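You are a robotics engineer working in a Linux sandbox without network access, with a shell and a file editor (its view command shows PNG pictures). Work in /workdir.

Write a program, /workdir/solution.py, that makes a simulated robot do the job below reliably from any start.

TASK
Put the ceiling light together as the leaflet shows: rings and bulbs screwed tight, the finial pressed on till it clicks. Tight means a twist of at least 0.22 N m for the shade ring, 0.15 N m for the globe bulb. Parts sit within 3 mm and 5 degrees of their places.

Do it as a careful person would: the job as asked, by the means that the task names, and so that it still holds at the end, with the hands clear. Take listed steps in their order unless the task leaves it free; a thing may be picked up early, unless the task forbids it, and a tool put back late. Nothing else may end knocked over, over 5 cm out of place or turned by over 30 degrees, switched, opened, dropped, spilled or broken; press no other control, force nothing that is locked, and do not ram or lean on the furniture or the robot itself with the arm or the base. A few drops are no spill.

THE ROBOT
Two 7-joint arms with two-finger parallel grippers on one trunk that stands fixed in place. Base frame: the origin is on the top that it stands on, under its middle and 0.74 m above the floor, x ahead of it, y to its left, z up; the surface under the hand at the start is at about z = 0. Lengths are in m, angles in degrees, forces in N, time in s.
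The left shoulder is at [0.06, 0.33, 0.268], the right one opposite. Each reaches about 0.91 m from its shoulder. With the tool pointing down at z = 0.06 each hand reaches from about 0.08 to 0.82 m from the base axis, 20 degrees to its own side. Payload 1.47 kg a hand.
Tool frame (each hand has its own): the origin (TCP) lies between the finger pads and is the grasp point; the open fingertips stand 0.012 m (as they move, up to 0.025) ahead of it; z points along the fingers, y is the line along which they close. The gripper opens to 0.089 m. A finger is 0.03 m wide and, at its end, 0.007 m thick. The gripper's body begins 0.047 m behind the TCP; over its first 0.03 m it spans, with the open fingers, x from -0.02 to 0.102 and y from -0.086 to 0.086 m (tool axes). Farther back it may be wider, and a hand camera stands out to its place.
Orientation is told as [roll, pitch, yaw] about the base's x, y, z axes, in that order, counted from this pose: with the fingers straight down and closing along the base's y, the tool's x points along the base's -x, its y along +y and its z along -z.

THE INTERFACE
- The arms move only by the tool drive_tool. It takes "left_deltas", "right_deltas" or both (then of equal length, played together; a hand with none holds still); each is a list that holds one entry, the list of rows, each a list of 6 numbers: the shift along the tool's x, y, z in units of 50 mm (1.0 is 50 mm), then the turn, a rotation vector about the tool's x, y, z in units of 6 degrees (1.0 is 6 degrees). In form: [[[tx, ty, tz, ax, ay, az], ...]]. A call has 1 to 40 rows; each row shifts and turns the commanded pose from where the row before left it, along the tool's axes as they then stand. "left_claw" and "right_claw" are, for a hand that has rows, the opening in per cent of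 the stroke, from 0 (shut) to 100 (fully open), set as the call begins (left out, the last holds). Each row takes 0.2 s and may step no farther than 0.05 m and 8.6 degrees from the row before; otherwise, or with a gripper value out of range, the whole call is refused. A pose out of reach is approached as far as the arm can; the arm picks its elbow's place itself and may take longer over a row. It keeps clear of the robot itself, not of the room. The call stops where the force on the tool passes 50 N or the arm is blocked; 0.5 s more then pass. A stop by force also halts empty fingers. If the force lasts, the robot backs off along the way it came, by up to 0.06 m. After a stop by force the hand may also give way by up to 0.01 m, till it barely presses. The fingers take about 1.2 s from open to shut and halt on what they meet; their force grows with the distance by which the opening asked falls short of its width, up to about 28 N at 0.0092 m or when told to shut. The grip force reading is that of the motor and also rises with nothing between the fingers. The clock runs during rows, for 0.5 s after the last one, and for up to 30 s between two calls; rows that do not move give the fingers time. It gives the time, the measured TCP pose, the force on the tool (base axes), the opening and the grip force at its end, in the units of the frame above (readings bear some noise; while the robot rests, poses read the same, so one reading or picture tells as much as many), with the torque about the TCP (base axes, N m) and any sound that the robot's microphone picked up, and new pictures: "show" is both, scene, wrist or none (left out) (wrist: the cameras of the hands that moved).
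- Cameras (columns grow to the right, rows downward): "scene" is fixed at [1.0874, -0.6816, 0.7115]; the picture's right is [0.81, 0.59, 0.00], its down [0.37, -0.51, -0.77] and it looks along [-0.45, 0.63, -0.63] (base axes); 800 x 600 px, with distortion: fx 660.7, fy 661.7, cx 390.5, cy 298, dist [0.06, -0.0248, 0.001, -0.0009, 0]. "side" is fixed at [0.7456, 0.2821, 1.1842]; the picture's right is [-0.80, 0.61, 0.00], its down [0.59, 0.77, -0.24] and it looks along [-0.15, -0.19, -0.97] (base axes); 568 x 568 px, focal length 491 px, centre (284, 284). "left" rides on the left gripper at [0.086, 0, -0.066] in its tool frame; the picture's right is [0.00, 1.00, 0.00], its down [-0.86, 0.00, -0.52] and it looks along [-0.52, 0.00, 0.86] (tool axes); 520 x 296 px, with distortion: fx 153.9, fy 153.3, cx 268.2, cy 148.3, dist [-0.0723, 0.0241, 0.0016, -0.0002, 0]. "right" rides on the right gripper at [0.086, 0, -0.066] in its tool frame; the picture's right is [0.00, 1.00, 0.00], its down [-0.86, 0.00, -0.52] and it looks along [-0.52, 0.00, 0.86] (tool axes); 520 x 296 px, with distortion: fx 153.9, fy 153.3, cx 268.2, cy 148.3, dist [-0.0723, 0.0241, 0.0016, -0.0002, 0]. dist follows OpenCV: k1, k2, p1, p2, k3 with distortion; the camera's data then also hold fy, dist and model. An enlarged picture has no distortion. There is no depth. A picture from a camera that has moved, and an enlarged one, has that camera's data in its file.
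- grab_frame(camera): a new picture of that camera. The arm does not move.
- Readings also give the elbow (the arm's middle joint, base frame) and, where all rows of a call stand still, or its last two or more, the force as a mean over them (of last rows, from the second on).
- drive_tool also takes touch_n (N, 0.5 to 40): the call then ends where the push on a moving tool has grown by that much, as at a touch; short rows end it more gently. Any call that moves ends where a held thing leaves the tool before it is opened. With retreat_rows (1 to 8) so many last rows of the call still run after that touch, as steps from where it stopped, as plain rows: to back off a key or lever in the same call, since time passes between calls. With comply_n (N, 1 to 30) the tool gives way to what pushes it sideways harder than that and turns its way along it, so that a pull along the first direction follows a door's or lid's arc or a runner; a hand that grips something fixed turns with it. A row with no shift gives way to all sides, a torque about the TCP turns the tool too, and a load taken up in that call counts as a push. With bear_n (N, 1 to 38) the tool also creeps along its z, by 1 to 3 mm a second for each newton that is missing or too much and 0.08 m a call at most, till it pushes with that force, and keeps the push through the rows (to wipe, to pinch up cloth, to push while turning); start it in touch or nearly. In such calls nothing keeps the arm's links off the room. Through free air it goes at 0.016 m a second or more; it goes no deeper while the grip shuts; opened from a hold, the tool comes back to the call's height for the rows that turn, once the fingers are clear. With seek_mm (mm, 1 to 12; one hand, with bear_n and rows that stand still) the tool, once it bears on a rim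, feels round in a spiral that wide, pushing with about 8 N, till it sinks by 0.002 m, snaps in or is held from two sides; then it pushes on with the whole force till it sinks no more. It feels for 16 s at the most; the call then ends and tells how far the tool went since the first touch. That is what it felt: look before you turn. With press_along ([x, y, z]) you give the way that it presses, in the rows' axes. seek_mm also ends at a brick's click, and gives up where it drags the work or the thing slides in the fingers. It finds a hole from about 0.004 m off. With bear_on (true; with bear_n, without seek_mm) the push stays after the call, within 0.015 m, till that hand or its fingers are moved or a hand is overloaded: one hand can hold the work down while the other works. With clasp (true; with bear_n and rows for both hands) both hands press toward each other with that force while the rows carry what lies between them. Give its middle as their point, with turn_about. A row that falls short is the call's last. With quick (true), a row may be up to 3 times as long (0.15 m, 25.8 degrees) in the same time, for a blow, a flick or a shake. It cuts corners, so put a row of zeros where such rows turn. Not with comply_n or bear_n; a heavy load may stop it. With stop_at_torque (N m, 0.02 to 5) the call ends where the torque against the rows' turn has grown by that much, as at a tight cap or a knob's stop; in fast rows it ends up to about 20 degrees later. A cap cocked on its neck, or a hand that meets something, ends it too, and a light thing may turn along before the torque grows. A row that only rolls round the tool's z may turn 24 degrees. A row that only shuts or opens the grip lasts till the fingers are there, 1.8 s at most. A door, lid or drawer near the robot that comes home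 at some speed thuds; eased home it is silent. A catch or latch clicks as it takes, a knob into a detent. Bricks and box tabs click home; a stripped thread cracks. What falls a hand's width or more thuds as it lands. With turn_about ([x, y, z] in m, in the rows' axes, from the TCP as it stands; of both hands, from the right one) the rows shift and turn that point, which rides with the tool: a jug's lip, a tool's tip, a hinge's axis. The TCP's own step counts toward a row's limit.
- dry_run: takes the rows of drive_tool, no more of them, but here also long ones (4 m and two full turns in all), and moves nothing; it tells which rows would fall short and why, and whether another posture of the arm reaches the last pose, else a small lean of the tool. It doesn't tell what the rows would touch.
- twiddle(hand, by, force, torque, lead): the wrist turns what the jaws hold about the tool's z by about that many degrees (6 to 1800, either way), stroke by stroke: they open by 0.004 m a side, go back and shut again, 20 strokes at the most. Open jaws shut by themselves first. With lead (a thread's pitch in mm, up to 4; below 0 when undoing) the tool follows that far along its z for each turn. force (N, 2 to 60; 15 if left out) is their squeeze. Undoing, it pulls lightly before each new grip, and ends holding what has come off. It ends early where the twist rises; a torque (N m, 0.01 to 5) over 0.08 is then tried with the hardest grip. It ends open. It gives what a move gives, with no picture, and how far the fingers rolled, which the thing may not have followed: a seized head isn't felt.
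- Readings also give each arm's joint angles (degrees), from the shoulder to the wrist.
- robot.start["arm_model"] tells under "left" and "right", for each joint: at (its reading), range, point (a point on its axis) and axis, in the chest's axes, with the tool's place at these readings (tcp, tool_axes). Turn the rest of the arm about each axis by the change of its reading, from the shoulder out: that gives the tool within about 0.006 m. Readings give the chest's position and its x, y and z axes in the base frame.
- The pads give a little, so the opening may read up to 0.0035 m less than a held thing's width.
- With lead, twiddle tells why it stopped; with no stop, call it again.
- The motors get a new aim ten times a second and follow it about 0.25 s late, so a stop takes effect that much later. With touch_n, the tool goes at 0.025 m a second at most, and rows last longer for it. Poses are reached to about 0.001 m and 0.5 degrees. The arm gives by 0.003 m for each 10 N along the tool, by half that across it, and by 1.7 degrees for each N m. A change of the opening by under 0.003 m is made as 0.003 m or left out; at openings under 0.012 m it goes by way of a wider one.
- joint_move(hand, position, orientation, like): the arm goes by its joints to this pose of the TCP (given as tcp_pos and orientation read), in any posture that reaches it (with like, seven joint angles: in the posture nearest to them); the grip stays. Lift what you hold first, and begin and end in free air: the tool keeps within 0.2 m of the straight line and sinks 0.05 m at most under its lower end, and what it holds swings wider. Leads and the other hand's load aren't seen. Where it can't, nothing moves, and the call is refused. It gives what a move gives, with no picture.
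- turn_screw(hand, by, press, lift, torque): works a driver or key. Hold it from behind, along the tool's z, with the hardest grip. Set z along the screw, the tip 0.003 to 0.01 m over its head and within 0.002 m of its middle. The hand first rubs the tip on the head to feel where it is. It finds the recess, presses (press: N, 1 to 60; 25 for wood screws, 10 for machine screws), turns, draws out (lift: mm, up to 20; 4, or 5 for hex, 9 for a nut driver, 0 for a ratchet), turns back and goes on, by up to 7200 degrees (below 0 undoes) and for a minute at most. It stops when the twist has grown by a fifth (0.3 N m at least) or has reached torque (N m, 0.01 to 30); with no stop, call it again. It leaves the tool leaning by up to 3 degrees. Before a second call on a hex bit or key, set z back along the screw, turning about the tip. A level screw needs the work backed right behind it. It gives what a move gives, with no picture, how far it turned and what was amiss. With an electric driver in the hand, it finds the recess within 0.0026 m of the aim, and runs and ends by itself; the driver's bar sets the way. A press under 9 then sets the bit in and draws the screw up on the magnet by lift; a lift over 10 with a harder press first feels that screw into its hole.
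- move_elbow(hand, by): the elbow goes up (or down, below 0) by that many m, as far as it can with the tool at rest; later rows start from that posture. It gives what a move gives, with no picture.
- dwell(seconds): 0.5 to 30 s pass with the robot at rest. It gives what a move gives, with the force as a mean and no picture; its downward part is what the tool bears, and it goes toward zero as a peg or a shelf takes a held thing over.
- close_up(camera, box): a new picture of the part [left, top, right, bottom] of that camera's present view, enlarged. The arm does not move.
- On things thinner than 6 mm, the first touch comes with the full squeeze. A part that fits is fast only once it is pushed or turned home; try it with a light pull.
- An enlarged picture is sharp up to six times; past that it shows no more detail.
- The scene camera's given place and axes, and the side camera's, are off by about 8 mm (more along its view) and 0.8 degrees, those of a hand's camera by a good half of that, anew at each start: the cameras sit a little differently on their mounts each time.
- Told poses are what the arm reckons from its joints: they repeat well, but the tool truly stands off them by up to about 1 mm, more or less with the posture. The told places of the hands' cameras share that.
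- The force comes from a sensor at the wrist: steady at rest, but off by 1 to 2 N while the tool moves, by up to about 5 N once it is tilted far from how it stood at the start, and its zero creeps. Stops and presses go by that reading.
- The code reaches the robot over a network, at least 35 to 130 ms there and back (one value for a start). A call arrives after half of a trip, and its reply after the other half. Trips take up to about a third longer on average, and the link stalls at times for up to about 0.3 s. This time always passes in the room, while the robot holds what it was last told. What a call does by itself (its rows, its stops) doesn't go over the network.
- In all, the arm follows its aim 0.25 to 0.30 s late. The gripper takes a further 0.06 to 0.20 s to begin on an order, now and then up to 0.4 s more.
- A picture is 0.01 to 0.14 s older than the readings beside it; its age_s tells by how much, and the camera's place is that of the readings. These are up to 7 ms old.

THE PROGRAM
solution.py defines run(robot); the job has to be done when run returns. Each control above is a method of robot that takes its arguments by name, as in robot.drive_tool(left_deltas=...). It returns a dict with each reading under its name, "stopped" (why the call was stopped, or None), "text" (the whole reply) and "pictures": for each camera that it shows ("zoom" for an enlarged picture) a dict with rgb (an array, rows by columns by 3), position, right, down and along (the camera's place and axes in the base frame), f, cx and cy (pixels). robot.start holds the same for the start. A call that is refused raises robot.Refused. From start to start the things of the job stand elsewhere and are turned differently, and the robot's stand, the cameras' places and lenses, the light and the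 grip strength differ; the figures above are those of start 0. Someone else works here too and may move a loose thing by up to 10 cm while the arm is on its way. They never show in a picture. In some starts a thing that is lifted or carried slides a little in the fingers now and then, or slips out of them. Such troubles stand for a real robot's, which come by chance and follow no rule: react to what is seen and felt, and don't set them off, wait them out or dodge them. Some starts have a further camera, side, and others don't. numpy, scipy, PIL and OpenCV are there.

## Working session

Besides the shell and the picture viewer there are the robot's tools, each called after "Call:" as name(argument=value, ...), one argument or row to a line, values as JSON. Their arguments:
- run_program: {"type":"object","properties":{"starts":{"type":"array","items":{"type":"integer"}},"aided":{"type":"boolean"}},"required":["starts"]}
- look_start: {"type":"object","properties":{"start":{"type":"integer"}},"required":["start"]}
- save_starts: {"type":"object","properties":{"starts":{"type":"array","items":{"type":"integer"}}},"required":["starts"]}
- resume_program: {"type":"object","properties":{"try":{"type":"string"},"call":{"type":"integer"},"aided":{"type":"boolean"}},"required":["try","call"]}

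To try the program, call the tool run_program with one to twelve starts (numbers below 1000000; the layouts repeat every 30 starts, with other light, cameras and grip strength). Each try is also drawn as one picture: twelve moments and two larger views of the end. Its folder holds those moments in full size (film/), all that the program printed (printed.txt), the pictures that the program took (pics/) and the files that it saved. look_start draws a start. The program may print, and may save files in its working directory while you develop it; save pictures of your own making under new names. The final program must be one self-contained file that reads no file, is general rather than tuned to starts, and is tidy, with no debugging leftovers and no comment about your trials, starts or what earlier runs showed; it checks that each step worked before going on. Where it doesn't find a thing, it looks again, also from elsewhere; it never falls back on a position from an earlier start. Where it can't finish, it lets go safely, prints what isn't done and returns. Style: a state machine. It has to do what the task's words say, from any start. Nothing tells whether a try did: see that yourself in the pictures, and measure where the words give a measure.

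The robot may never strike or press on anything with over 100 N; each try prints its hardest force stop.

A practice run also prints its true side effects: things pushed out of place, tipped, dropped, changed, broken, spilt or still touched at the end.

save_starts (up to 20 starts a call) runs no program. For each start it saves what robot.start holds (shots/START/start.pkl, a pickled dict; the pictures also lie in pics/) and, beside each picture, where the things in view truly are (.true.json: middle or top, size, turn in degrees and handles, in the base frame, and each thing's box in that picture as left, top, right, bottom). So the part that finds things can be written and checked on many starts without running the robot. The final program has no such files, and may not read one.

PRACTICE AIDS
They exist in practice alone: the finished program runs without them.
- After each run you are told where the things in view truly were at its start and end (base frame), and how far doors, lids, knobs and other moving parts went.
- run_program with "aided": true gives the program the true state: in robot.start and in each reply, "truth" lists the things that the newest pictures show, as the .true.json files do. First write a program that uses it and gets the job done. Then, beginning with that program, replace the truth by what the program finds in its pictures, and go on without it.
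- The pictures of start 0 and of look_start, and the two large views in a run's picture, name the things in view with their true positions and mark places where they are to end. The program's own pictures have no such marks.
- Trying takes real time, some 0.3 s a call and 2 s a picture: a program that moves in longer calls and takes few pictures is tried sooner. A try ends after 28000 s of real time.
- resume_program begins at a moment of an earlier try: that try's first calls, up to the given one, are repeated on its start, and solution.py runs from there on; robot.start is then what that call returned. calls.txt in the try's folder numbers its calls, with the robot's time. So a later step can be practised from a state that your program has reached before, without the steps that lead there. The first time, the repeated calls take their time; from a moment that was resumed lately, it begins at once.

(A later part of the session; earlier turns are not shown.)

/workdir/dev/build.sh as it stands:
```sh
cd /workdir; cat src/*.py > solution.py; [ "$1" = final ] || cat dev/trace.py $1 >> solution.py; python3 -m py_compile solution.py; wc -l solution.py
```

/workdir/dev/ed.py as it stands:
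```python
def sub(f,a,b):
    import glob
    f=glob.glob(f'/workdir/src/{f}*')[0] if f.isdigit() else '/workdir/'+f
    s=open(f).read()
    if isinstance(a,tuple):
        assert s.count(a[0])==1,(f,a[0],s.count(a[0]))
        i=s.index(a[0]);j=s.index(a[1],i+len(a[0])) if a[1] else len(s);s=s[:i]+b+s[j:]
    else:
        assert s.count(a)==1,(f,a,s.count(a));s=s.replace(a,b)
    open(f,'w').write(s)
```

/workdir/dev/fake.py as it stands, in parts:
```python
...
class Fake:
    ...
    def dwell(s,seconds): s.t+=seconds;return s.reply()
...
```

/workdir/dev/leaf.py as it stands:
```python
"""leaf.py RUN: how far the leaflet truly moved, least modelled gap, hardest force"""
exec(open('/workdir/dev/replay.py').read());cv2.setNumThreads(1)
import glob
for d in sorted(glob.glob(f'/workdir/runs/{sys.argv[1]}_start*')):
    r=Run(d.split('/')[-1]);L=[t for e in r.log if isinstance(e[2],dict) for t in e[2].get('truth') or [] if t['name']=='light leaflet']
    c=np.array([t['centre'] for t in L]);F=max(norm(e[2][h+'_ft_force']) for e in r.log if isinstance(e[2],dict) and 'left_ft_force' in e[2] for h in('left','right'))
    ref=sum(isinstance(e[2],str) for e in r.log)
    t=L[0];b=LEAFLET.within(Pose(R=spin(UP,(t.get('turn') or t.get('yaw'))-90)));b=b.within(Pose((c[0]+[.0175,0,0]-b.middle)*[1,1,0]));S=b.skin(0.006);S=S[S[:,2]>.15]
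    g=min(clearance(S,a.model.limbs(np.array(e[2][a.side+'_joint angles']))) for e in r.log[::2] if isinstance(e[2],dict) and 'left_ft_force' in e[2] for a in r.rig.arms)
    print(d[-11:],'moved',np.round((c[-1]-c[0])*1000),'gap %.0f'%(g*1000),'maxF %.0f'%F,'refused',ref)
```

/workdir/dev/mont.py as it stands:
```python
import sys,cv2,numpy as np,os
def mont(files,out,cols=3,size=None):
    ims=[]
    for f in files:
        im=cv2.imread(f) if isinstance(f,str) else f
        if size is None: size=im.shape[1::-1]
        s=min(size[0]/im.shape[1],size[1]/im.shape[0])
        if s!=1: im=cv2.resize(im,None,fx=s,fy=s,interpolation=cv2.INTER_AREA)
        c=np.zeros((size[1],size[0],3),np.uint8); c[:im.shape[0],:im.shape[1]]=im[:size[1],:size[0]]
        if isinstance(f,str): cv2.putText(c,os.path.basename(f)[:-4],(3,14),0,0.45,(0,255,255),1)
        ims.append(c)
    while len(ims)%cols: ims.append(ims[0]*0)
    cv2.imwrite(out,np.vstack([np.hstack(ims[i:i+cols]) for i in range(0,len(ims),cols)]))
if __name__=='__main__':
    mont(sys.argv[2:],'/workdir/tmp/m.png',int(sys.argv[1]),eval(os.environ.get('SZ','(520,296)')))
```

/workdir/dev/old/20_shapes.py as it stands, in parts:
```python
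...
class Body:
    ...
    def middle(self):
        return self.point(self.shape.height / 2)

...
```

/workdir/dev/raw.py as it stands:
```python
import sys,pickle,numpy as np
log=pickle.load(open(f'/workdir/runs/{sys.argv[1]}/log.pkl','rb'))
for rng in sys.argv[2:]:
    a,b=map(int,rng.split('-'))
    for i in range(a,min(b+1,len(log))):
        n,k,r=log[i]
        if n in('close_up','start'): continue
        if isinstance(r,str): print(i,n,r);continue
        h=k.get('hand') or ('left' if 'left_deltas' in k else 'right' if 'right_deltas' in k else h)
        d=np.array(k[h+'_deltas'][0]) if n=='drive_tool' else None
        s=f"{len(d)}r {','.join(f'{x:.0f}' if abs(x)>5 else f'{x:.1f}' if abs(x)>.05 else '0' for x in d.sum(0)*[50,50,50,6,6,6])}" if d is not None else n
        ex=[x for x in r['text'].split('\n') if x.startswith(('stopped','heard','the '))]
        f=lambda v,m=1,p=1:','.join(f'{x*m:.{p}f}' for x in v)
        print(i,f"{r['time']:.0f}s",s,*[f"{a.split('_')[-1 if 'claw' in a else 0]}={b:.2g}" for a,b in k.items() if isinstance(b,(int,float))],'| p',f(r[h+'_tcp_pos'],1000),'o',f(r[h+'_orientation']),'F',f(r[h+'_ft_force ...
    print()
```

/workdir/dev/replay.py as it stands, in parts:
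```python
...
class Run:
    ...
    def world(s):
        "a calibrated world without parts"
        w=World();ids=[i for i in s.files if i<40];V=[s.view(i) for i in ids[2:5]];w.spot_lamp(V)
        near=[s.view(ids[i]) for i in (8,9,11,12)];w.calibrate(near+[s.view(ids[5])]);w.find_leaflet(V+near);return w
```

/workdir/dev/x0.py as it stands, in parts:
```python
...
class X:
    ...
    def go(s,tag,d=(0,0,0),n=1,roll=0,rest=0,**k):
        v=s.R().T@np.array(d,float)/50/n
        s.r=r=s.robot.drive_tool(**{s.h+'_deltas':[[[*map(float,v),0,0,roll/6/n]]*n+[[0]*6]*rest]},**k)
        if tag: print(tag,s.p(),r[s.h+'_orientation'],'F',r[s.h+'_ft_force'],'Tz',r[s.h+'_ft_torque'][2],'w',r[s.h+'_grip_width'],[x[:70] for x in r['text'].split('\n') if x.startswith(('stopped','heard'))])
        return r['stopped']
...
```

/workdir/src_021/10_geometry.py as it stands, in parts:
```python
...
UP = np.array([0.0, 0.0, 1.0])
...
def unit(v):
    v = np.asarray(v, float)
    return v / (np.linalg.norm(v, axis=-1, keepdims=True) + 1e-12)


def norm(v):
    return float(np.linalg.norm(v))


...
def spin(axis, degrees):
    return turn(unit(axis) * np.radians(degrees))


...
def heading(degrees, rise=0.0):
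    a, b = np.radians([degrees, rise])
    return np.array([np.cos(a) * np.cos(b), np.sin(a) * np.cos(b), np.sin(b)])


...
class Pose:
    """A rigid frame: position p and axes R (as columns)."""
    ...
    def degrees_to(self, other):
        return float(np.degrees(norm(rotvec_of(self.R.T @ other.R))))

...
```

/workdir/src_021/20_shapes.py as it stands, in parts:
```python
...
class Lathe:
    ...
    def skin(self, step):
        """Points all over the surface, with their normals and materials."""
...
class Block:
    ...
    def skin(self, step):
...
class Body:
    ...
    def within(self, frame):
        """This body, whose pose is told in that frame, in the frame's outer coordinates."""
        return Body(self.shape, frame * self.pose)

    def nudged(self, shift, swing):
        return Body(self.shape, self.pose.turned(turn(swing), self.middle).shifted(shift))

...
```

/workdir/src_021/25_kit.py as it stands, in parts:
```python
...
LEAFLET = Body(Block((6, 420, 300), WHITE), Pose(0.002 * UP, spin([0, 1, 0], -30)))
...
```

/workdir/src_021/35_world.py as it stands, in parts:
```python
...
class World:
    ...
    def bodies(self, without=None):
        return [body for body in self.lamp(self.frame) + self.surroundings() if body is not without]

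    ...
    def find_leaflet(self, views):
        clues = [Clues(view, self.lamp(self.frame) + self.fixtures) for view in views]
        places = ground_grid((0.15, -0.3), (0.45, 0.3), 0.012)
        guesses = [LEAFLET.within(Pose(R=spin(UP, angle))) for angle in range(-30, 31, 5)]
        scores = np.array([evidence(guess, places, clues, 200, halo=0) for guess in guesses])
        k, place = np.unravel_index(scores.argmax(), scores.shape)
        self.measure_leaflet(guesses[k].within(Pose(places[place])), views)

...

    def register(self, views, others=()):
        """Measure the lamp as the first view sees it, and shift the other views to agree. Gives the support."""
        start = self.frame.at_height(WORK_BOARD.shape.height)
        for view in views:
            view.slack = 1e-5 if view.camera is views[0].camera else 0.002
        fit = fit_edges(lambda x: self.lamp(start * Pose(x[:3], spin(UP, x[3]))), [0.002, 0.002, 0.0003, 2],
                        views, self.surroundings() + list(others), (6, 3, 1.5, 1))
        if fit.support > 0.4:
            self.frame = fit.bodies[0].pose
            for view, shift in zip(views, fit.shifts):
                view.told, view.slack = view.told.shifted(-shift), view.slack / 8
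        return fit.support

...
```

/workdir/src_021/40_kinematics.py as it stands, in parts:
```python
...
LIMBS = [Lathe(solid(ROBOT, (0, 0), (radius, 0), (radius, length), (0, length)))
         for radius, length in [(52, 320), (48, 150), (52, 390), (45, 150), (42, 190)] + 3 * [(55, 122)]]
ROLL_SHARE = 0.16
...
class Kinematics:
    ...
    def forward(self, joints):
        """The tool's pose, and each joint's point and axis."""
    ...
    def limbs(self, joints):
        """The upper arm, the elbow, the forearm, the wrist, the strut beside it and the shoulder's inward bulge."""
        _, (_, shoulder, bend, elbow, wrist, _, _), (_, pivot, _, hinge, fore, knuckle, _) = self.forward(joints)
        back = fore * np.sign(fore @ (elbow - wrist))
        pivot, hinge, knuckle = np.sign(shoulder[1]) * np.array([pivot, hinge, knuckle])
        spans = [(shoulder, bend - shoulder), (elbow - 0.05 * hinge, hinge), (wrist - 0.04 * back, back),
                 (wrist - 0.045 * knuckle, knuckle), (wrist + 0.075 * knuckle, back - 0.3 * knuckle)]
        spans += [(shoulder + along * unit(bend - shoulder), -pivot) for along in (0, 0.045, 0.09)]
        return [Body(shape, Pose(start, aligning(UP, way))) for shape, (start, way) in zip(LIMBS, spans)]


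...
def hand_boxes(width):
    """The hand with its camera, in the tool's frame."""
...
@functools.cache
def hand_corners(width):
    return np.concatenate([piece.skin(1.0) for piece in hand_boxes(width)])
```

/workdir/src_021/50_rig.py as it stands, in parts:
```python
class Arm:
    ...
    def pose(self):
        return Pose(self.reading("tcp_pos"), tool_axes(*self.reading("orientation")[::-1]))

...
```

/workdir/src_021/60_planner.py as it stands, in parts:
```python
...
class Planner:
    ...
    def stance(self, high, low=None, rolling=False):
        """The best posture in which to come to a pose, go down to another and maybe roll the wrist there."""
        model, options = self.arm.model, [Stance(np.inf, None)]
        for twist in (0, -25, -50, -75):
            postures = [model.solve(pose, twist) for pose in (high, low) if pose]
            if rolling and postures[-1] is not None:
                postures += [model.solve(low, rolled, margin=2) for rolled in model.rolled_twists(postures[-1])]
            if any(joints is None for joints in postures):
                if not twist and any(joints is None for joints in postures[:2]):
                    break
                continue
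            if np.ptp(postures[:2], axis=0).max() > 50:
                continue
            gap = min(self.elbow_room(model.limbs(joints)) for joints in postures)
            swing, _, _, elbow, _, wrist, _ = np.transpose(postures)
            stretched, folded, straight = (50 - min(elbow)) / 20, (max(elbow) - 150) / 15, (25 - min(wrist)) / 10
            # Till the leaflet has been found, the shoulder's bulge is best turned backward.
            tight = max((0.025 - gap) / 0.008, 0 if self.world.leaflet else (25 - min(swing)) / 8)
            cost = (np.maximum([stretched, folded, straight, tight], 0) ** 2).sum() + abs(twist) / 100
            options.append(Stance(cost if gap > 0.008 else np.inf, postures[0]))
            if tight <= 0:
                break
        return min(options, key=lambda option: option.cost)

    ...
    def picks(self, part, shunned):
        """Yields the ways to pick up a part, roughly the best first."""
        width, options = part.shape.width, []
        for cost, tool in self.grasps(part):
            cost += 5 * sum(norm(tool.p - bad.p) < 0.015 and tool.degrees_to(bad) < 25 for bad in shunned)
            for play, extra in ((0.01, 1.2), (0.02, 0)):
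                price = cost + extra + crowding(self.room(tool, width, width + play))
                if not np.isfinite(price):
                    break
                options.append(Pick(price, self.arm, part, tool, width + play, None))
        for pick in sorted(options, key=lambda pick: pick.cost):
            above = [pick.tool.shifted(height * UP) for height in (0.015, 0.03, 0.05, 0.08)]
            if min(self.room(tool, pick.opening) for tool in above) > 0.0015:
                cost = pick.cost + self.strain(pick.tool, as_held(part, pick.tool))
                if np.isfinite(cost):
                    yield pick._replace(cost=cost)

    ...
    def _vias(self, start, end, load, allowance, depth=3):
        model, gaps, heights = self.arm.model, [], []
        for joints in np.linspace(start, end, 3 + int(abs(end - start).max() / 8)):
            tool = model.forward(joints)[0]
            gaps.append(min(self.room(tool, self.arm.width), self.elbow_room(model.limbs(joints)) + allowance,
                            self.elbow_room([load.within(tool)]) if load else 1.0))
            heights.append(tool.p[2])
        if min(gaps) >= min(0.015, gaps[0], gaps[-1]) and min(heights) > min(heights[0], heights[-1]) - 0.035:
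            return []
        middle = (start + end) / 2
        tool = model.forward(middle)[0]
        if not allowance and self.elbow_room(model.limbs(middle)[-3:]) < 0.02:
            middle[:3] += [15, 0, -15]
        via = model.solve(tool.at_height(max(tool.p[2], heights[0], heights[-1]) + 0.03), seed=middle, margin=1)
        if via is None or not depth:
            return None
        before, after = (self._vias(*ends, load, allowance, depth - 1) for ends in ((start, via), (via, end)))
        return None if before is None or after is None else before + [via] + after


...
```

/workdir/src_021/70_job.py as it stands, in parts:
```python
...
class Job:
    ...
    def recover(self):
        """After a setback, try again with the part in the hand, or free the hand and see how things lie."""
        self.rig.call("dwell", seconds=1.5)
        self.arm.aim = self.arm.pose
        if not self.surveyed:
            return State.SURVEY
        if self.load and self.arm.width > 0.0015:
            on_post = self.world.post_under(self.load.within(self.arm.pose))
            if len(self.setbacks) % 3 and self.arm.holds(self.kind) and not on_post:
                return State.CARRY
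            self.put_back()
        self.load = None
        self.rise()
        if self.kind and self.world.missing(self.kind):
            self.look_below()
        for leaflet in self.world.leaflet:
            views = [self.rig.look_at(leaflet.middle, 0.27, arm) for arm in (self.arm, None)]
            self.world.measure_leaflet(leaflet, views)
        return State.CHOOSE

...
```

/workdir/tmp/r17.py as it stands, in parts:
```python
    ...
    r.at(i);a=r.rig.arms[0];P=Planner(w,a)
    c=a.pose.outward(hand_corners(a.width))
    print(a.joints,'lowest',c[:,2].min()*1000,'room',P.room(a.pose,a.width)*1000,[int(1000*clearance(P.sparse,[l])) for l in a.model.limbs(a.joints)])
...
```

View /workdir/tmp/a.png

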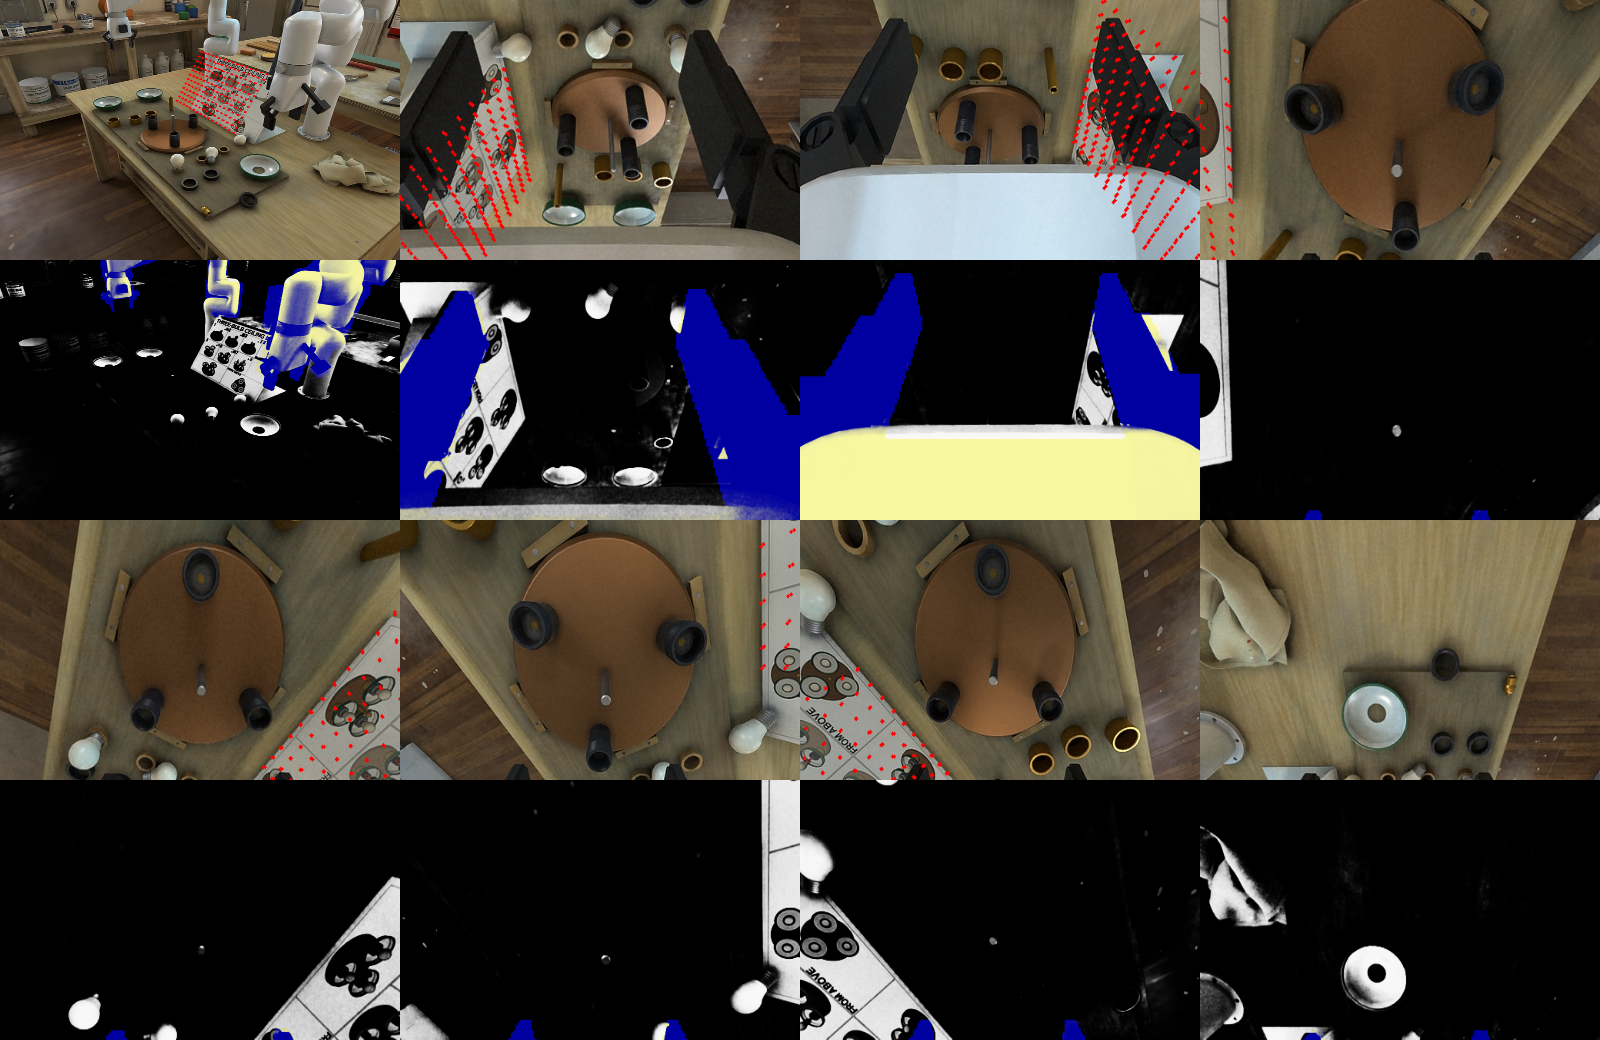

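```bash
cd /workdir && export OMP_NUM_THREADS=1 && python - <<'E'
exec(open('dev/ed.py').read())
sub('35',('        self.measure_leaflet(guesses[k]','    def register'),'''        guess = guesses[k].within(Pose(places[place]))
        slides = np.outer(np.linspace(-0.16, 0.16, 9), guess.pose.R[:, 1])
        self.measure_leaflet([guess.within(Pose(slide)) for slide in slides], views)

    def measure_leaflet(self, guesses, views):
        others = [body for body in self.bodies() if body not in self.leaflet]
        fit = max((fit_edges(lambda x: [guess.nudged([x[0], x[1], 0], x[2] * UP)], [0.02, 0.02, 0.1], views,
                             others, (40, 30, 20, 12, 6, 4)) for guess in guesses), key=lambda fit: fit.support)
        if fit.support > 0.4:
            self.leaflet = fit.bodies

''')
sub('70','self.world.measure_leaflet(leaflet, views)','self.world.measure_leaflet([leaflet], views)')
E
sh dev/build.sh; cat > dev/leafbench.py <<'E'
exec(open('/workdir/dev/replay.py').read());cv2.setNumThreads(1)
raw=fit_edges;fits=[]
def fit_edges(*a):
    f=raw(*a);fits.append(f);return f
for d in sorted(glob.glob('/workdir/runs/'+sys.argv[1])):
    r=Run(d.split('/')[-1]);fits.clear();t0=time.time();w=r.world()
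    L=[t for e in r.log if isinstance(e[2],dict) for t in e[2].get('truth') or [] if t['name']=='light leaflet']
    c=np.array(L[0]['centre'])+.0175*heading(L[0]['yaw']-90)
    print(d[-11:],f'{time.time()-t0:.0f}s',np.round((w.leaflet[0].middle-c)[:2]*1000) if w.leaflet else None,' '.join(f"{(f.bodies[0].middle-c)[1]*1000:.0f}:{f.support*100:.0f}" for f in fits[1:]))
E
(python dev/leafbench.py '021_*' > tmp/o1.txt & python dev/leafbench.py '020_*' > tmp/o2.txt; python dev/leafbench.py '015_start[23]' >> tmp/o2.txt; wait); cat tmp/o1.txt tmp/o2.txt
```

```text
1843 solution.py
021_start10 5s [-0. -0.] -120:61 -117:62 -117:62 -117:62 -116:62 -0:86 0:86 90:63 144:57
021_start11 6s [1. 1.] -115:59 -115:59 -115:59 1:93 1:93 1:93 1:93 112:62 136:58
021_start12 5s [ 0. -0.] -118:61 -117:61 -117:61 -0:88 -0:89 -0:89 0:89 146:61 146:62
021_start13 6s [ 1. -0.] -118:60 -115:60 -115:60 -0:88 -0:88 -0:88 112:68 155:63 155:62
021_start14 5s [0. 1.] -116:58 -116:58 -114:58 1:91 1:91 2:91 2:91 121:59 155:56
021_start15 6s [ 1. -1.] -118:65 -1:88 -1:88 -0:88 -0:88 0:88 141:60 121:60 143:59
021_start16 6s [1. 2.] -115:62 -115:62 -114:61 2:87 2:87 2:87 156:56 157:56 157:57
021_start17 5s [ 1. -1.] -116:58 -113:57 -1:78 -1:78 -1:78 -0:78 116:49 134:41 157:42
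021_start18 5s [ 1. -3.] -119:52 -117:52 -116:54 -3:88 -3:89 -2:88 -1:88 90:57 114:54
021_start19 6s [ 0. -0.] -115:59 -114:60 -115:60 -0:88 -0:89 0:88 142:64 142:63 143:63
/021_start4 5s [-0. -1.] -118:61 -116:61 -1:86 -1:86 -1:86 -0:86 143:57 144:57 144:57
/021_start6 5s [ 1. -0.] -151:53 -121:60 -0:84 0:84 0:84 1:84 1:84 117:67 115:67
/020_start0 6s [ 1. -1.] -132:57 -1:83 -1:83 -1:83 -0:83 -0:83 119:52 133:50 141:50
/020_start1 6s [0. 1.] -116:59 -114:60 -107:58 1:91 1:91 1:91 145:55 146:56 147:55
020_start14 5s [0. 2.] -117:58 -115:59 -113:58 1:93 2:93 2:93 2:93 146:57 155:56
020_start17 6s [ 1. -1.] -117:58 -116:58 -1:78 -1:78 -1:78 -1:78 -0:78 123:45 144:44
/020_start4 5s [-0. -0.] -116:61 -116:61 -1:86 -1:86 -1:86 -0:86 143:59 143:58 144:58
/020_start5 5s [ 2. -2.] -118:57 -118:57 -117:57 -2:85 -2:85 -2:85 -1:85 130:55 131:55
/020_start6 6s [  8. -37.] -168:58 -165:58 -38:83 -38:83 -37:83 -37:83 108:63 108:63 111:60
/020_start7 5s [ 0. -1.] -116:58 -111:57 -112:58 -1:92 -1:92 -1:92 -1:92 111:62 133:61
/020_start8 6s [ 1. -2.] -121:59 -117:60 -2:89 -2:89 -1:89 -1:89 -1:89 144:62 145:62
/020_start9 5s [-0. -4.] -135:55 -117:56 -21:74 -4:88 -3:85 -3:88 85:65 113:64 146:59
/015_start2 5s [2. 4.] -107:56 -103:56 -103:56 4:87 4:87 4:87 5:87 108:58 130:55
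/015_start3 5s [1. 1.] -118:60 -117:59 -117:60 0:87 0:88 1:88 1:88 1:88 154:56
```

```bash
cd /workdir && export OMP_NUM_THREADS=1 && python dev/leaf.py 021; python dev/leaf.py 020; cat src/20_shapes.py | sed -n '1,175p' | grep -n "class Block" -A42
```

```text
021_start10 moved [0. 0. 0.] gap 7 maxF 21 refused 0
021_start11 moved [0. 0. 0.] gap 28 maxF 14 refused 0
021_start12 moved [0. 0. 0.] gap 6 maxF 14 refused 0
021_start13 moved [0. 0. 0.] gap 13 maxF 21 refused 0
021_start14 moved [0. 0. 0.] gap 20 maxF 20 refused 0
021_start15 moved [0. 0. 0.] gap 13 maxF 28 refused 0
021_start16 moved [0. 0. 0.] gap 31 maxF 15 refused 0
021_start17 moved [0. 0. 0.] gap 21 maxF 3 refused 0
021_start18 moved [0. 0. 0.] gap 10 maxF 21 refused 0
021_start19 moved [0. 0. 0.] gap 5 maxF 26 refused 0
/021_start4 moved [0. 0. 0.] gap 9 maxF 12 refused 0
/021_start6 moved [0. 0. 0.] gap 4 maxF 6 refused 0
/020_start0 moved [0. 0. 0.] gap 0 maxF 13 refused 0
/020_start1 moved [0. 0. 0.] gap 5 maxF 26 refused 0
020_start14 moved [0. 0. 0.] gap 10 maxF 2 refused 0
020_start17 moved [  2. -16.   0.] gap 0 maxF 13 refused 0
/020_start4 moved [0. 0. 0.] gap 0 maxF 12 refused 7
/020_start5 moved [0. 0. 0.] gap 0 maxF 15 refused 3
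/020_start6 moved [  8. -38.   0.] gap 0 maxF 23 refused 0
/020_start7 moved [0. 0. 0.] gap 15 maxF 27 refused 0
/020_start8 moved [0. 0. 0.] gap 9 maxF 20 refused 5
/020_start9 moved [0. 0. 0.] gap 0 maxF 22 refused 0
74:class Block:
75-    """A box of one material; its size is in mm."""
76-
77-    def __init__(self, size, material):
78-        self.half, self.material = np.array(size, float) * MM / 2, material
79-        self.height, self.reach = 2 * self.half[2], norm(self.half)
80-
81-    def beyond(self, points):
82-        return abs(points) - self.half
83-
84-    def _ticks(self, axis, step):
85-        return np.linspace(-1, 1, int(2 * self.half[axis] / step) + 2)
86-
87-    def contour(self, eye, step):
88-        eye = eye - self.half * UP
89-        points, tangents = [], []
90-        for axis, first, second in itertools.product(range(3), (-1, 1), (-1, 1)):
91-            corner, way = np.roll([0, first, second], axis), np.eye(3)[axis]
92-            if (corner * eye > self.half).sum() == 1:
93-                ticks = self._ticks(axis, step)[1:-1, None]
94-                points.append((corner + ticks * way + UP) * self.half)
95-                tangents.append(np.ones_like(ticks) * way)
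96-        return np.concatenate(points), np.concatenate(tangents)
97-
98-    def cast(self, eye, rays):
99-        eye = eye - self.half * UP
100-        with np.errstate(all="ignore"):
101-            t = np.stack([(-self.half - eye) / rays, (self.half - eye) / rays])
102-        enter, leave = t.min(0).max(1), t.max(0).min(1)
103-        return np.where((enter < leave) & (enter > 0), enter, np.inf), self.material
104-
105-    @functools.cache
106-    def skin(self, step):
107-        points, normals = [], []
108-        for axis, side in itertools.product(range(3), (-1, 1)):
109-            face = np.array(list(itertools.product(
110-                *([side] if k == axis else self._ticks(k, step) for k in range(3)))))
111-            points.append((face + UP) * self.half)
112-            normals.append(np.tile(side * np.eye(3)[axis], (len(face), 1)))
113-        points = np.concatenate(points)
114-        return points, np.concatenate(normals), np.full(len(points), self.material)
115-
116-
```

```bash
cd /workdir && export OMP_NUM_THREADS=1 && cat > tmp/env.py <<'E'
exec(open('/workdir/dev/replay.py').read());cv2.setNumThreads(1)
import matplotlib
E
cat > tmp/env.py <<'E'
exec(open('/workdir/dev/replay.py').read());cv2.setNumThreads(1)
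rows=[]
for d in sorted(glob.glob('/workdir/runs/02[01]_start*')):
    r=Run(d.split('/')[-1]);L=[t for e in r.log if isinstance(e[2],dict) for t in e[2].get('truth') or [] if t['name']=='light leaflet']
    t=L[0];moved=norm(np.array(L[-1]['centre'])-t['centre'])>.001
    b=LEAFLET.within(Pose(R=spin(UP,t['yaw']-90)));b=b.within(Pose((t['centre']+.0175*heading(t['yaw']-90)-b.middle)*[1,1,0]));S=np.unique(b.skin(1.0).round(5),axis=0);S=S[S[:,2]>.15]
    prev={}
    for i,e in enumerate(r.log):
        if e[0]=='close_up' or isinstance(e[2],str): continue
        lean='leant' in e[2]['text']
        for a in r.rig.arms:
            q1=np.array(e[2][a.side+'_joint angles']);q0=prev.get(a.side,q1);prev[a.side]=q1
            for q in np.linspace(q1,q0,1 if lean or moved else 1+int(abs(q1-q0)[:2].max()/4)):
                _,P,A=a.model.forward(q);al=unit(P[2]-P[1]);inw=-np.sign(P[1][1])*A[1];fw=np.cross(al,inw)*a.sign
                c=S[np.argmax(S[:,1]*a.sign+.1*S[:,2])]-P[1];loc=np.array([c@al,c@inw,c@fw])*1000
                if lean and a.side in e[2]['text'].split('leant')[0][-25:]: print(d[-11:],i,q[:3],loc,[x for x in e[2]['text'].split('\n') if 'leant' in x][0][-12:])
                elif not moved and not lean: rows.append(loc)
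        if moved and lean: break
R=np.array(rows)
print('least free inward by along (rows) and forward (cols)');print('     ',*[f'{f:4d}' for f in range(-40,120,15)])
for al in range(-60,220,20):
    print(f'{al:4d} ',*[(lambda m:f'{R[m,1].min():4.0f}' if m.any() else '   .')((R[:,0]>=al)&(R[:,0]<al+20)&(R[:,2]>=f)&(R[:,2]<f+15)) for f in range(-40,120,15)])
E
python tmp/env.py
```

```text
020_start17 144 [-29.9  56.5   1.1] [85.5  71.16 62.32] , up to 28 N
/020_start4 203 [-3.8 61.5 -0.1] [ 61.62 119.87  38.8 ] g, up to 7 N
/020_start4 204 [-1.6 64.3 -7.4] [ 67.54 116.99  37.71] g, up to 5 N
/020_start6 1 [-15.   -2.8  -3.6] [-6.38 97.99 32.5 ] g, up to 7 N
021_start10 154 [ 8.2 60.1 -4.3] [108.46  59.26  67.9 ] , up to 16 N
021_start10 155 [ 8.3 60.1 -4.4] [108.55  59.03  67.95] , up to 15 N
021_start10 156 [ 8.5 47.2 -3.2] [90.79 58.59 90.61] , up to 18 N
least free inward by along (rows) and forward (cols)
       -40  -25  -10    5   20   35   50   65   80   95  110
 -60     .    .    .    .    .    . -107  -95  -54  -85  -77
 -40  -148    .    .    .    .  138   77   71  -89  -74  -49
 -20  -149 -151 -152 -152  133  108  100   65   49  -41  -58
   0   156  156    . -151 -151 -146 -142 -133 -128 -114  -98
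  20     .    .    .    .  134  122   90 -132 -126 -115 -100
  40     .    .    .    .    .  113  107   59  -29  -65  -22
  60     .    .    .    .    .  114   95   43  -29  -24  -44
  80     .    .    .    .    .    .    .  -54  -46  -29  -17
 100     .    .    .    .    .    .    .   59  -15  -15  -87
 120     .    .    .    .    .    .    .    .   54    7  -16
 140     .    .    .    .    .    .    .    .   22   14   10
 160     .    .    .    .    .    .    .    .    .   52    .
 180     .    .    .    .    .    .    .    .    .    .   33
 200     .    .    .    .    .    .    .    .    .    .    .
```

```bash
cd /workdir && export OMP_NUM_THREADS=1 && python - <<'E'
exec(open('dev/ed.py').read())
sub('40','''         for radius, length in [(52, 320), (48, 150), (52, 390), (45, 150), (42, 190)] + 3 * [(55, 122)]]''',
'''         for radius, length in [(52, 320), (48, 150), (52, 390), (45, 150), (42, 190),
                                (66, 90), (66, 90), (66, 90), (50, 124), (50, 124)]]''')
sub('40','for along in (0, 0.045, 0.09)]','for along in (0, 0.055, 0.11, 0, 0.06)]')
sub('40','''def hand_corners(width):
    return np.concatenate([piece.skin(1.0) for piece in hand_boxes(width)])''','''def hand_points(width):
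    """The hand's corners, and points all over the fingertips."""
    return np.unique(np.concatenate([piece.skin(0.004 if piece.middle[2] > -0.03 else 1.0)
                                     for piece in hand_boxes(width)]), axis=0)''')
sub('60','model.limbs(middle)[-3:]','model.limbs(middle)')
sub('60','for twist in (0, -25, -50, -75):','for twist in (0, -25, 25, -50, 50, -75):')
sub('60','cost if gap > 0.008 else np.inf','cost if gap > 0.004 else np.inf')
sub('60','''            cost += 5 * sum(norm(tool.p - bad.p) < 0.015 and tool.degrees_to(bad) < 25 for bad in shunned)
''','''            tries = sum(norm(tool.p - tried.p) < 0.015 and tool.degrees_to(tried) < 25 for tried in shunned)
            cost += 5 * tries if tries < 3 else np.inf
''')
E
sed -i 's/hand_corners/hand_points/g' src/*.py dev/*.py; sh dev/build.sh; python - <<'E'
exec(open('/workdir/dev/lib.py').read())
for w in (0,0.02,0.089): print(len(hand_points(w)),[round(p.middle[2],3) for p in hand_boxes(w)[:3]])
E
cat dev/plan_all.py; ls shots
```

```text
1847 solution.py
740 [np.float64(0.013), np.float64(-0.013), np.float64(-0.031)]
888 [np.float64(0.014), np.float64(-0.012), np.float64(-0.03)]
888 [np.float64(0.001), np.float64(-0.025), np.float64(-0.043)]
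import sys
argv=sys.argv[1:];__name__='x'
exec(open('/workdir/dev/fake.py').read())
def att(tool): return f"lean {angle_between(tool.axis,-UP):.0f}>{bearing_of(tool.axis):.0f} yaw {bearing_of(-tool.R[:,0]):.0f}"
def plan(n,seed=0,verbose=True):
    f=Fake(n,seed);j=Job(f);j.world=f.w;t0=time.time();out=[]
    while True:
        try: st=j.choose()
        except Setback as e:
            print(n,'FAIL',e,[(p.middle*1000,round(p.tilt),round(bearing_of(p.pose.axis))) for p in j.world.loose_parts(j.kind)]);return j
        if st is State.FINISH: break
        if st is State.SEARCH:
            j.world.fitted[j.kind,j.world.open_posts(j.kind)[0]]=j.kind.at_home(j.world.open_posts(j.kind)[0]);continue
        p=j.pick;load=as_held(p.part,p.tool);j.world.loose.remove(p.part)
        P=Planner(j.world,p.arm);pl=P.best_place(load,j.world.open_posts(j.kind))
        if verbose or p.cost>(11 if slant(load)>21 else 6.5) or slant(load)>55: print(n,j.kind.name[-6:],p.arm.side,np.round(p.part.middle*1000),f'tilt {p.part.tilt:.0f}>{bearing_of(p.part.pose.axis):.0f} cost {p.cost:.1f}',att(p.tool),f'room {P.room(p.tool,p.opening,j.kind.width)*1000:.0f} slant {slant(load):.0f} ->',round(bearing_of(pl.post.pose.p)),att(pl.tool),f'{pl.cost:.1f}')
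        j.world.fitted[j.kind,pl.post]=j.kind.at_home(pl.post)
    print(n,'ok',f'{time.time()-t0:.0f}s')
if argv and argv[0]!='-':
    for n in argv: j=plan(int(n)%100,int(n)//100,len(argv)==1)
0
1
10
11
12
13
14
15
16
17
18
19
2
3
4
5
6
7
8
9
```

```bash
cd /workdir && export OMP_NUM_THREADS=1 && sed -i 's/0.004 if piece.middle\[2\] > -0.03 else/0.004 if piece.middle[2] > -0.005 else/' src/40_kinematics.py && sh dev/build.sh && (nohup python dev/plan_real.py 021_start{6,17,10,4,12,19,18,13,15,16} > tmp/prA.txt 2>&1 &) ; (nohup python dev/plan_real.py 020_start{0,1,5,7,8,9} 015_start{2,3} 021_start{11,14} > tmp/prB.txt 2>&1 &); grep -h "tighten" runs/021_start1[01349]/printed.txt | cut -c1-130 | head -30; python dev/raw.py 021_start10 560-568 | cut -c1-200;  python dev/raw.py 021_start15 393-401 | cut -c1-200
```

```text
1847 solution.py
   tighten True [0.13, 0.19, 0.12, 0.2, 0.29, 0.25, 0.23, 0.25, 0.4] z 0.0981
   tighten True [0.14, 0.27, 0.0, 0.64] z 0.097
   tighten True [0.25, 0.46] z 0.0964
   tighten True [0.17, 0.22, 0.23, 0.23, 0.23, 0.26, 0.26, 0.26, 0.28] z 0.1375
   tighten True [0.16, 0.15, 0.16, 0.18, 0.19, 0.19, 0.2, 0.17, 0.23, 0.24, 0.27] z 0.1378
   tighten True [0.12, 0.14, 0.16, 0.17, 0.17, 0.17, 0.2] z 0.1388
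   tighten True [0.21, 0.21, 0.47] z 0.0967
   tighten True [0.1, 0.64] z 0.097
   tighten True [0.2, 0.4] z 0.0976
   tighten True [0.15, 0.14, 0.17, 0.16, 0.19, 0.19, 0.21, 0.22] z 0.1367
   tighten True [0.15, 0.14, 0.17, 0.17, 0.19, 0.18, 0.21, 0.21, 0.22] z 0.1381
   tighten True [0.14, 0.16, 0.16, 0.18, 0.19, 0.21, 0.2, 0.21, 0.22, 0.23, 0.24, 0.24, 0.27] z 0.1386
   tighten True [0.27, 0.69] z 0.0962
   tighten True [0.0, 0.0, 0.02, 0.09, 0.14, 0.2, 0.22, 0.2, 0.33] z 0.0968
   tighten True [0.25, 0.74] z 0.0977
   tighten True [0.17, 0.18, 0.19, 0.18, 0.22, 0.21, 0.23] z 0.1373
   tighten True [0.16, 0.17, 0.17, 0.19, 0.2, 0.21, 0.21, 0.23, 0.25] z 0.1378
   tighten True [0.11, 0.12, 0.15, 0.12, 0.16, 0.16, 0.18, 0.16, 0.19, 0.17, 0.22, 0.23] z 0.139
   tighten True [0.05, 0.15, 0.15, 0.19, 0.18, 0.19, 0.35] z 0.098
   tighten True [0.67] z 0.0978
   tighten True [0.62] z 0.0972
   tighten True [0.11, 0.14, 0.14, 0.16, 0.14, 0.19, 0.19, 0.18, 0.17, 0.23] z 0.1394
   tighten True [0.16, 0.15, 0.15, 0.17, 0.16, 0.18, 0.2, 0.18, 0.18, 0.24, 0.23, 0.24, 0.23, 0.24, 0.28] z 0.1387
   tighten True [0.16, 0.15, 0.19, 0.15, 0.22] z 0.1382
   tighten True [0.45] z 0.0978
   tighten True [0.27, 0.23, 0.26, 0.44] z 0.0978
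   tighten True [-0.05, 0.65] z 0.0985
   tighten True [0.15, 0.18, 0.19, 0.18, 0.21, 0.19, 0.23, 0.2, 0.23, 0.24, 0.26] z 0.1384
   tighten True [0.13, 0.14, 0.15, 0.15, 0.17, 0.17, 0.19, 0.2, 0.21, 0.21, 0.23] z 0.1378
   tighten True [0.16, 0.21, 0.2, 0.22, 0.21, 0.24, 0.23, 0.25, 0.25, 0.21, 0.25, 0.26, 0.28] z 0.1381
562 906s 17r 49,-0.2,40,-0.1,0,-0.1 touch=4 | p 511.6,229.1,53.0 o -0.1,-50.1,32.1 F 0.6,-2.3,3.2 T 0.02,0.38,0.27 w 64.9
563 908s 1r 0,0,0,0,0,0 claw=0 | p 511.2,228.9,52.9 o 0.0,-50.1,32.1 F 0.6,-2.2,3.4 T 0.01,0.36,0.26 w 44.4
564 911s 9r -122,0,-102,0,0,0 | p 511.5,228.5,211.9 o -0.1,-50.1,32.1 F 0.5,-2.3,2.9 T 0.01,0.36,0.24 w 44.4
566 913s dwell seconds=1.5 | p 511.5,228.9,211.6 o 0.0,-50.1,32.1 F 0.5,-2.3,2.8 T 0.01,0.36,0.25 w 44.4
568 915s dwell seconds=1.5 | p 511.5,228.9,211.6 o 0.0,-50.1,32.1 F 0.5,-2.3,2.8 T 0.01,0.36,0.25 w 44.4

395 687s 17r 39,-0.1,46,-0.2,0,-0.3 touch=4 | p 416.0,241.1,41.5 o 0.0,-39.9,50.3 F 1.4,0.9,0.4 T -0.14,0.18,0.05 w 63.6
396 689s 1r 0,0,0,0,0,0 claw=0 | p 415.9,241.0,41.6 o 0.0,-39.9,50.2 F 1.3,0.8,0.6 T -0.12,0.15,0.05 w 43.2
397 692s 9r -102,0,-121,0,0,0 | p 414.8,240.6,199.9 o 0.0,-39.9,50.2 F 1.2,0.7,0.0 T -0.13,0.16,0.04 w 43.2
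399 694s dwell seconds=1.5 | p 415.0,240.7,199.7 o 0.0,-39.9,50.3 F 1.2,0.7,-0.1 T -0.11,0.15,0.04 w 43.2
401 696s dwell seconds=1.5 | p 415.0,240.7,199.7 o 0.0,-39.9,50.3 F 1.2,0.7,-0.1 T -0.10,0.15,0.04 w 43.2
```

```bash
cd /workdir && python - <<'E'
import pickle,numpy as np,glob
log=pickle.load(open('runs/021_start10/log.pkl','rb'))
print([k for k in log[563][2] if k.startswith('left')]);print([x for x in log[563][2]['text'].split('\n') if 'force' in x or 'torque' in x][:5])
print([x for x in log[566][2]['text'].split('\n') if 'force' in x or 'torque' in x][:3])
# noise of the idle arm's Tz by call type
D={}
for f in glob.glob('runs/021_start*/log.pkl'):
    log=pickle.load(open(f,'rb'));seq=[]
    for n,k,r in log:
        if isinstance(r,str): continue
        t=n
        if n=='drive_tool':
            d=np.array((k.get('left_deltas') or k.get('right_deltas'))[0]);t='still' if not d.any() else 'move'
        seq.append((t,r['right_ft_torque'][2],tuple(r['right_joint angles'])))
    for i in range(8,len(seq)-8):
        if len({s[2] for s in seq[i-8:i+9]})==1: D.setdefault(seq[i][0],[]).append(seq[i][1]-np.mean([s[1] for s in seq[i-8:i+9]]))
print({k:(len(v),round(np.std(v),4)) for k,v in D.items()})
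E
```

```text
['left_tcp_pos', 'left_orientation', 'left_ft_force', 'left_mean force', 'left_ft_torque', 'left_grip_width', 'left_grasp_force', 'left_joint angles', 'left_elbow', "left joints allow a turn about the tool's z of"]
['left_ft_force: [0.6, -2.2, 3.4]', 'left_mean force: [0.61, -2.18, 3.33]', 'left_ft_torque: [0.01, 0.36, 0.26]', 'left_grasp_force: 27.2', 'right_ft_force: [-0.2, -0.1, 0.1]']
['left_ft_force: [0.5, -2.3, 2.8]', 'left_mean force: [0.5, -2.29, 2.82]', 'left_ft_torque: [0.01, 0.36, 0.25]']Traceback (most recent call last):
  File "<stdin>", line 14, in <module>
KeyError: 'right_ft_torque'
```

```bash
cd /workdir && python - <<'E'
import pickle,numpy as np,glob
D={}
for f in glob.glob('runs/021_start*/log.pkl'):
    log=pickle.load(open(f,'rb'));seq=[]
    for n,k,r in log:
        if isinstance(r,str) or 'right_ft_torque' not in r: continue
        t=n
        if n=='drive_tool':
            d=np.array((k.get('left_deltas') or k.get('right_deltas'))[0]);t='still' if not d.any() else 'move'
        seq.append((t,r['right_ft_torque'][2],tuple(r['right_joint angles'])))
    for i in range(8,len(seq)-8):
        if np.ptp([s[2] for s in seq[i-8:i+9]],axis=0).max()<1: D.setdefault(seq[i][0],[]).append(seq[i][1]-np.mean([s[1] for s in seq[i-8:i+9]]))
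print({k:(len(v),round(np.std(v),4)) for k,v in D.items()})
E
grep -n -B3 "0.14, 0.27, 0.0, 0.64" runs/021_start10/printed.txt | cut -c1-150; cat tmp/prA.txt tmp/prB.txt | cut -c1-150
```

```text
{'move': (1486, np.float64(0.0038)), 'still': (504, np.float64(0.0038)), 'joint_move': (160, np.float64(0.0032)), 'dwell': (21, np.float64(0.004))}
223-   inserted -1.0 lean 1>-83 yaw -78 post [-94.   0.]
224- [542s #368] screw
225-     #384 {'bear_n': 4} z 0.0969 F [1.2, -2.6, 0.5] Tz -0.27 w 0.0515 ['stopped in row 13 (left hand): the torque grew by the amount asked; the co
226:   tighten True [0.14, 0.27, 0.0, 0.64] z 0.097
```

```bash
cd /workdir && cat dev/x0.py && python dev/raw.py 021_start10 378-390 | cut -c1-190
```

```text
import numpy as np
from scipy.spatial.transform import Rotation
class X:
    def __init__(s,robot,h): s.robot,s.h,s.r=robot,h,robot.start
    def R(s): return Rotation.from_euler('xyz',s.r[s.h+'_orientation'],degrees=True).as_matrix()@np.diag([-1,1,-1.])
    def p(s): return np.array(s.r[s.h+'_tcp_pos'])*1000
    def go(s,tag,d=(0,0,0),n=1,roll=0,rest=0,**k):
        v=s.R().T@np.array(d,float)/50/n
        s.r=r=s.robot.drive_tool(**{s.h+'_deltas':[[[*map(float,v),0,0,roll/6/n]]*n+[[0]*6]*rest]},**k)
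        if tag: print(tag,s.p(),r[s.h+'_orientation'],'F',r[s.h+'_ft_force'],'Tz',r[s.h+'_ft_torque'][2],'w',r[s.h+'_grip_width'],[x[:70] for x in r['text'].split('\n') if x.startswith(('stopped','heard'))])
        return r['stopped']
    def to(s,tag,p,n=2,**k): return s.go(tag,np.array(p)-s.p(),n,**k)
378 570s 1r 0,0,0,0,0,0 claw=0 | p 456.8,30.1,100.1 o -0.2,0.2,-69.1 F -1.4,-2.4,0.6 T 0.06,0.03,0.03 w 52.9
379 575s 20r 0,0,0,0,0,309 bear=4 stop=0.13 | p 458.4,30.7,97.5 o -0.1,0.0,-18.2 F 1.0,0.8,4.1 T 0.00,-0.06,0.02 w 52.4
380 576s 1r 0,0,0,0,0,0 claw=70 | p 457.0,30.5,95.5 o -0.1,0.0,-18.2 F 0.1,-0.7,0.3 T 0.10,0.00,-0.01 w 62.8
381 577s 2r 0.3,0.2,-2.1,-0.1,0,0 | p 457.0,30.6,98.0 o -0.1,0.0,-18.2 F 0.1,-0.8,0.3 T 0.12,0.00,0.00 w 62.8
382 580s 14r 0,0,0,0,0,-309 | p 457.2,31.1,98.3 o 0.1,0.2,-68.8 F 0.2,-0.7,0.7 T 0.10,0.02,0.00 w 62.8
383 582s 1r 0,0,0,0,0,0 claw=0 | p 456.9,31.0,98.3 o 0.0,0.2,-69.2 F 0.1,-0.8,0.8 T 0.11,0.03,0.01 w 51.3
384 585s 20r 0,0,0,0,0,309 bear=4 stop=0.13 | p 456.9,30.6,96.9 o 0.0,0.0,121.3 F 1.2,-2.6,0.5 T 0.41,-0.23,-0.27 w 51.5 stopped in row 13 .. the torque grew by the amount ask
385 586s 2r 0,0,0,0,0,1.0 | p 456.8,30.8,96.9 o -0.1,0.1,121.6 F 1.2,-4.2,0.4 T 0.13,-0.09,0.14 w 51.5
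386 587s 2r 0,0,0,0,0,1.0 | p 456.3,31.7,97.0 o -0.2,0.1,121.1 F -0.8,-1.9,0.4 T 0.41,-0.28,0.27 w 51.5
387 588s 2r 0,0,0,0,0,1.0 | p 456.3,31.7,97.0 o -0.2,0.1,120.1 F -0.9,-1.0,1.3 T -0.03,0.13,0.00 w 51.5
388 589s 2r 0,0,0,0,0,2.0 | p 456.3,31.9,97.0 o -0.1,0.2,118.4 F 0.7,-0.3,0.4 T 0.03,0.03,0.64 w 51.3
389 590s 1r 0,0,0,0,0,0 claw=71 | p 456.3,31.9,96.9 o -0.1,0.2,117.3 F -0.1,-0.5,0.7 T 0.06,-0.03,0.00 w 63.7
390 592s 7r 0.3,-0.2,-98,0,0,0 | p 457.0,31.3,195.1 o -0.1,0.2,117.3 F 0.0,-0.8,0.5 T 0.11,0.01,0.00 w 63.7
```

```bash
cd /workdir && cat tmp/prA.txt tmp/prB.txt | cut -c1-150; cat dev/lib.py | head -5; cp dev/x0.py solution.py && cat >> solution.py <<'E'
def run(robot):
    x=X(robot,'left')
    def step(d):
        x.go('',roll=d,rest=1);T=[x.r['left_ft_torque'][2]]
        for _ in range(6):
            x.r=robot.dwell(seconds=0.5);T.append(x.r['left_ft_torque'][2])
        print(d,x.r['left_orientation'][2],T,round(np.mean(T),2),[l for l in x.r['text'].split('\n') if l.startswith('heard')])
        return np.mean(T)
    for i in range(14):
        if step(0.6)>0.55: break
    print('back')
    for i in range(14): step(-0.8)
E
```

```text
import json,glob,pickle,os,sys,time
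for f in sorted(glob.glob('/workdir/src/*.py')): exec(compile(open(f).read(),f,'exec'))
sys.path.insert(0,'/workdir/dev')
from mont import mont
np.set_printoptions(precision=2,suppress=True,linewidth=200)
```

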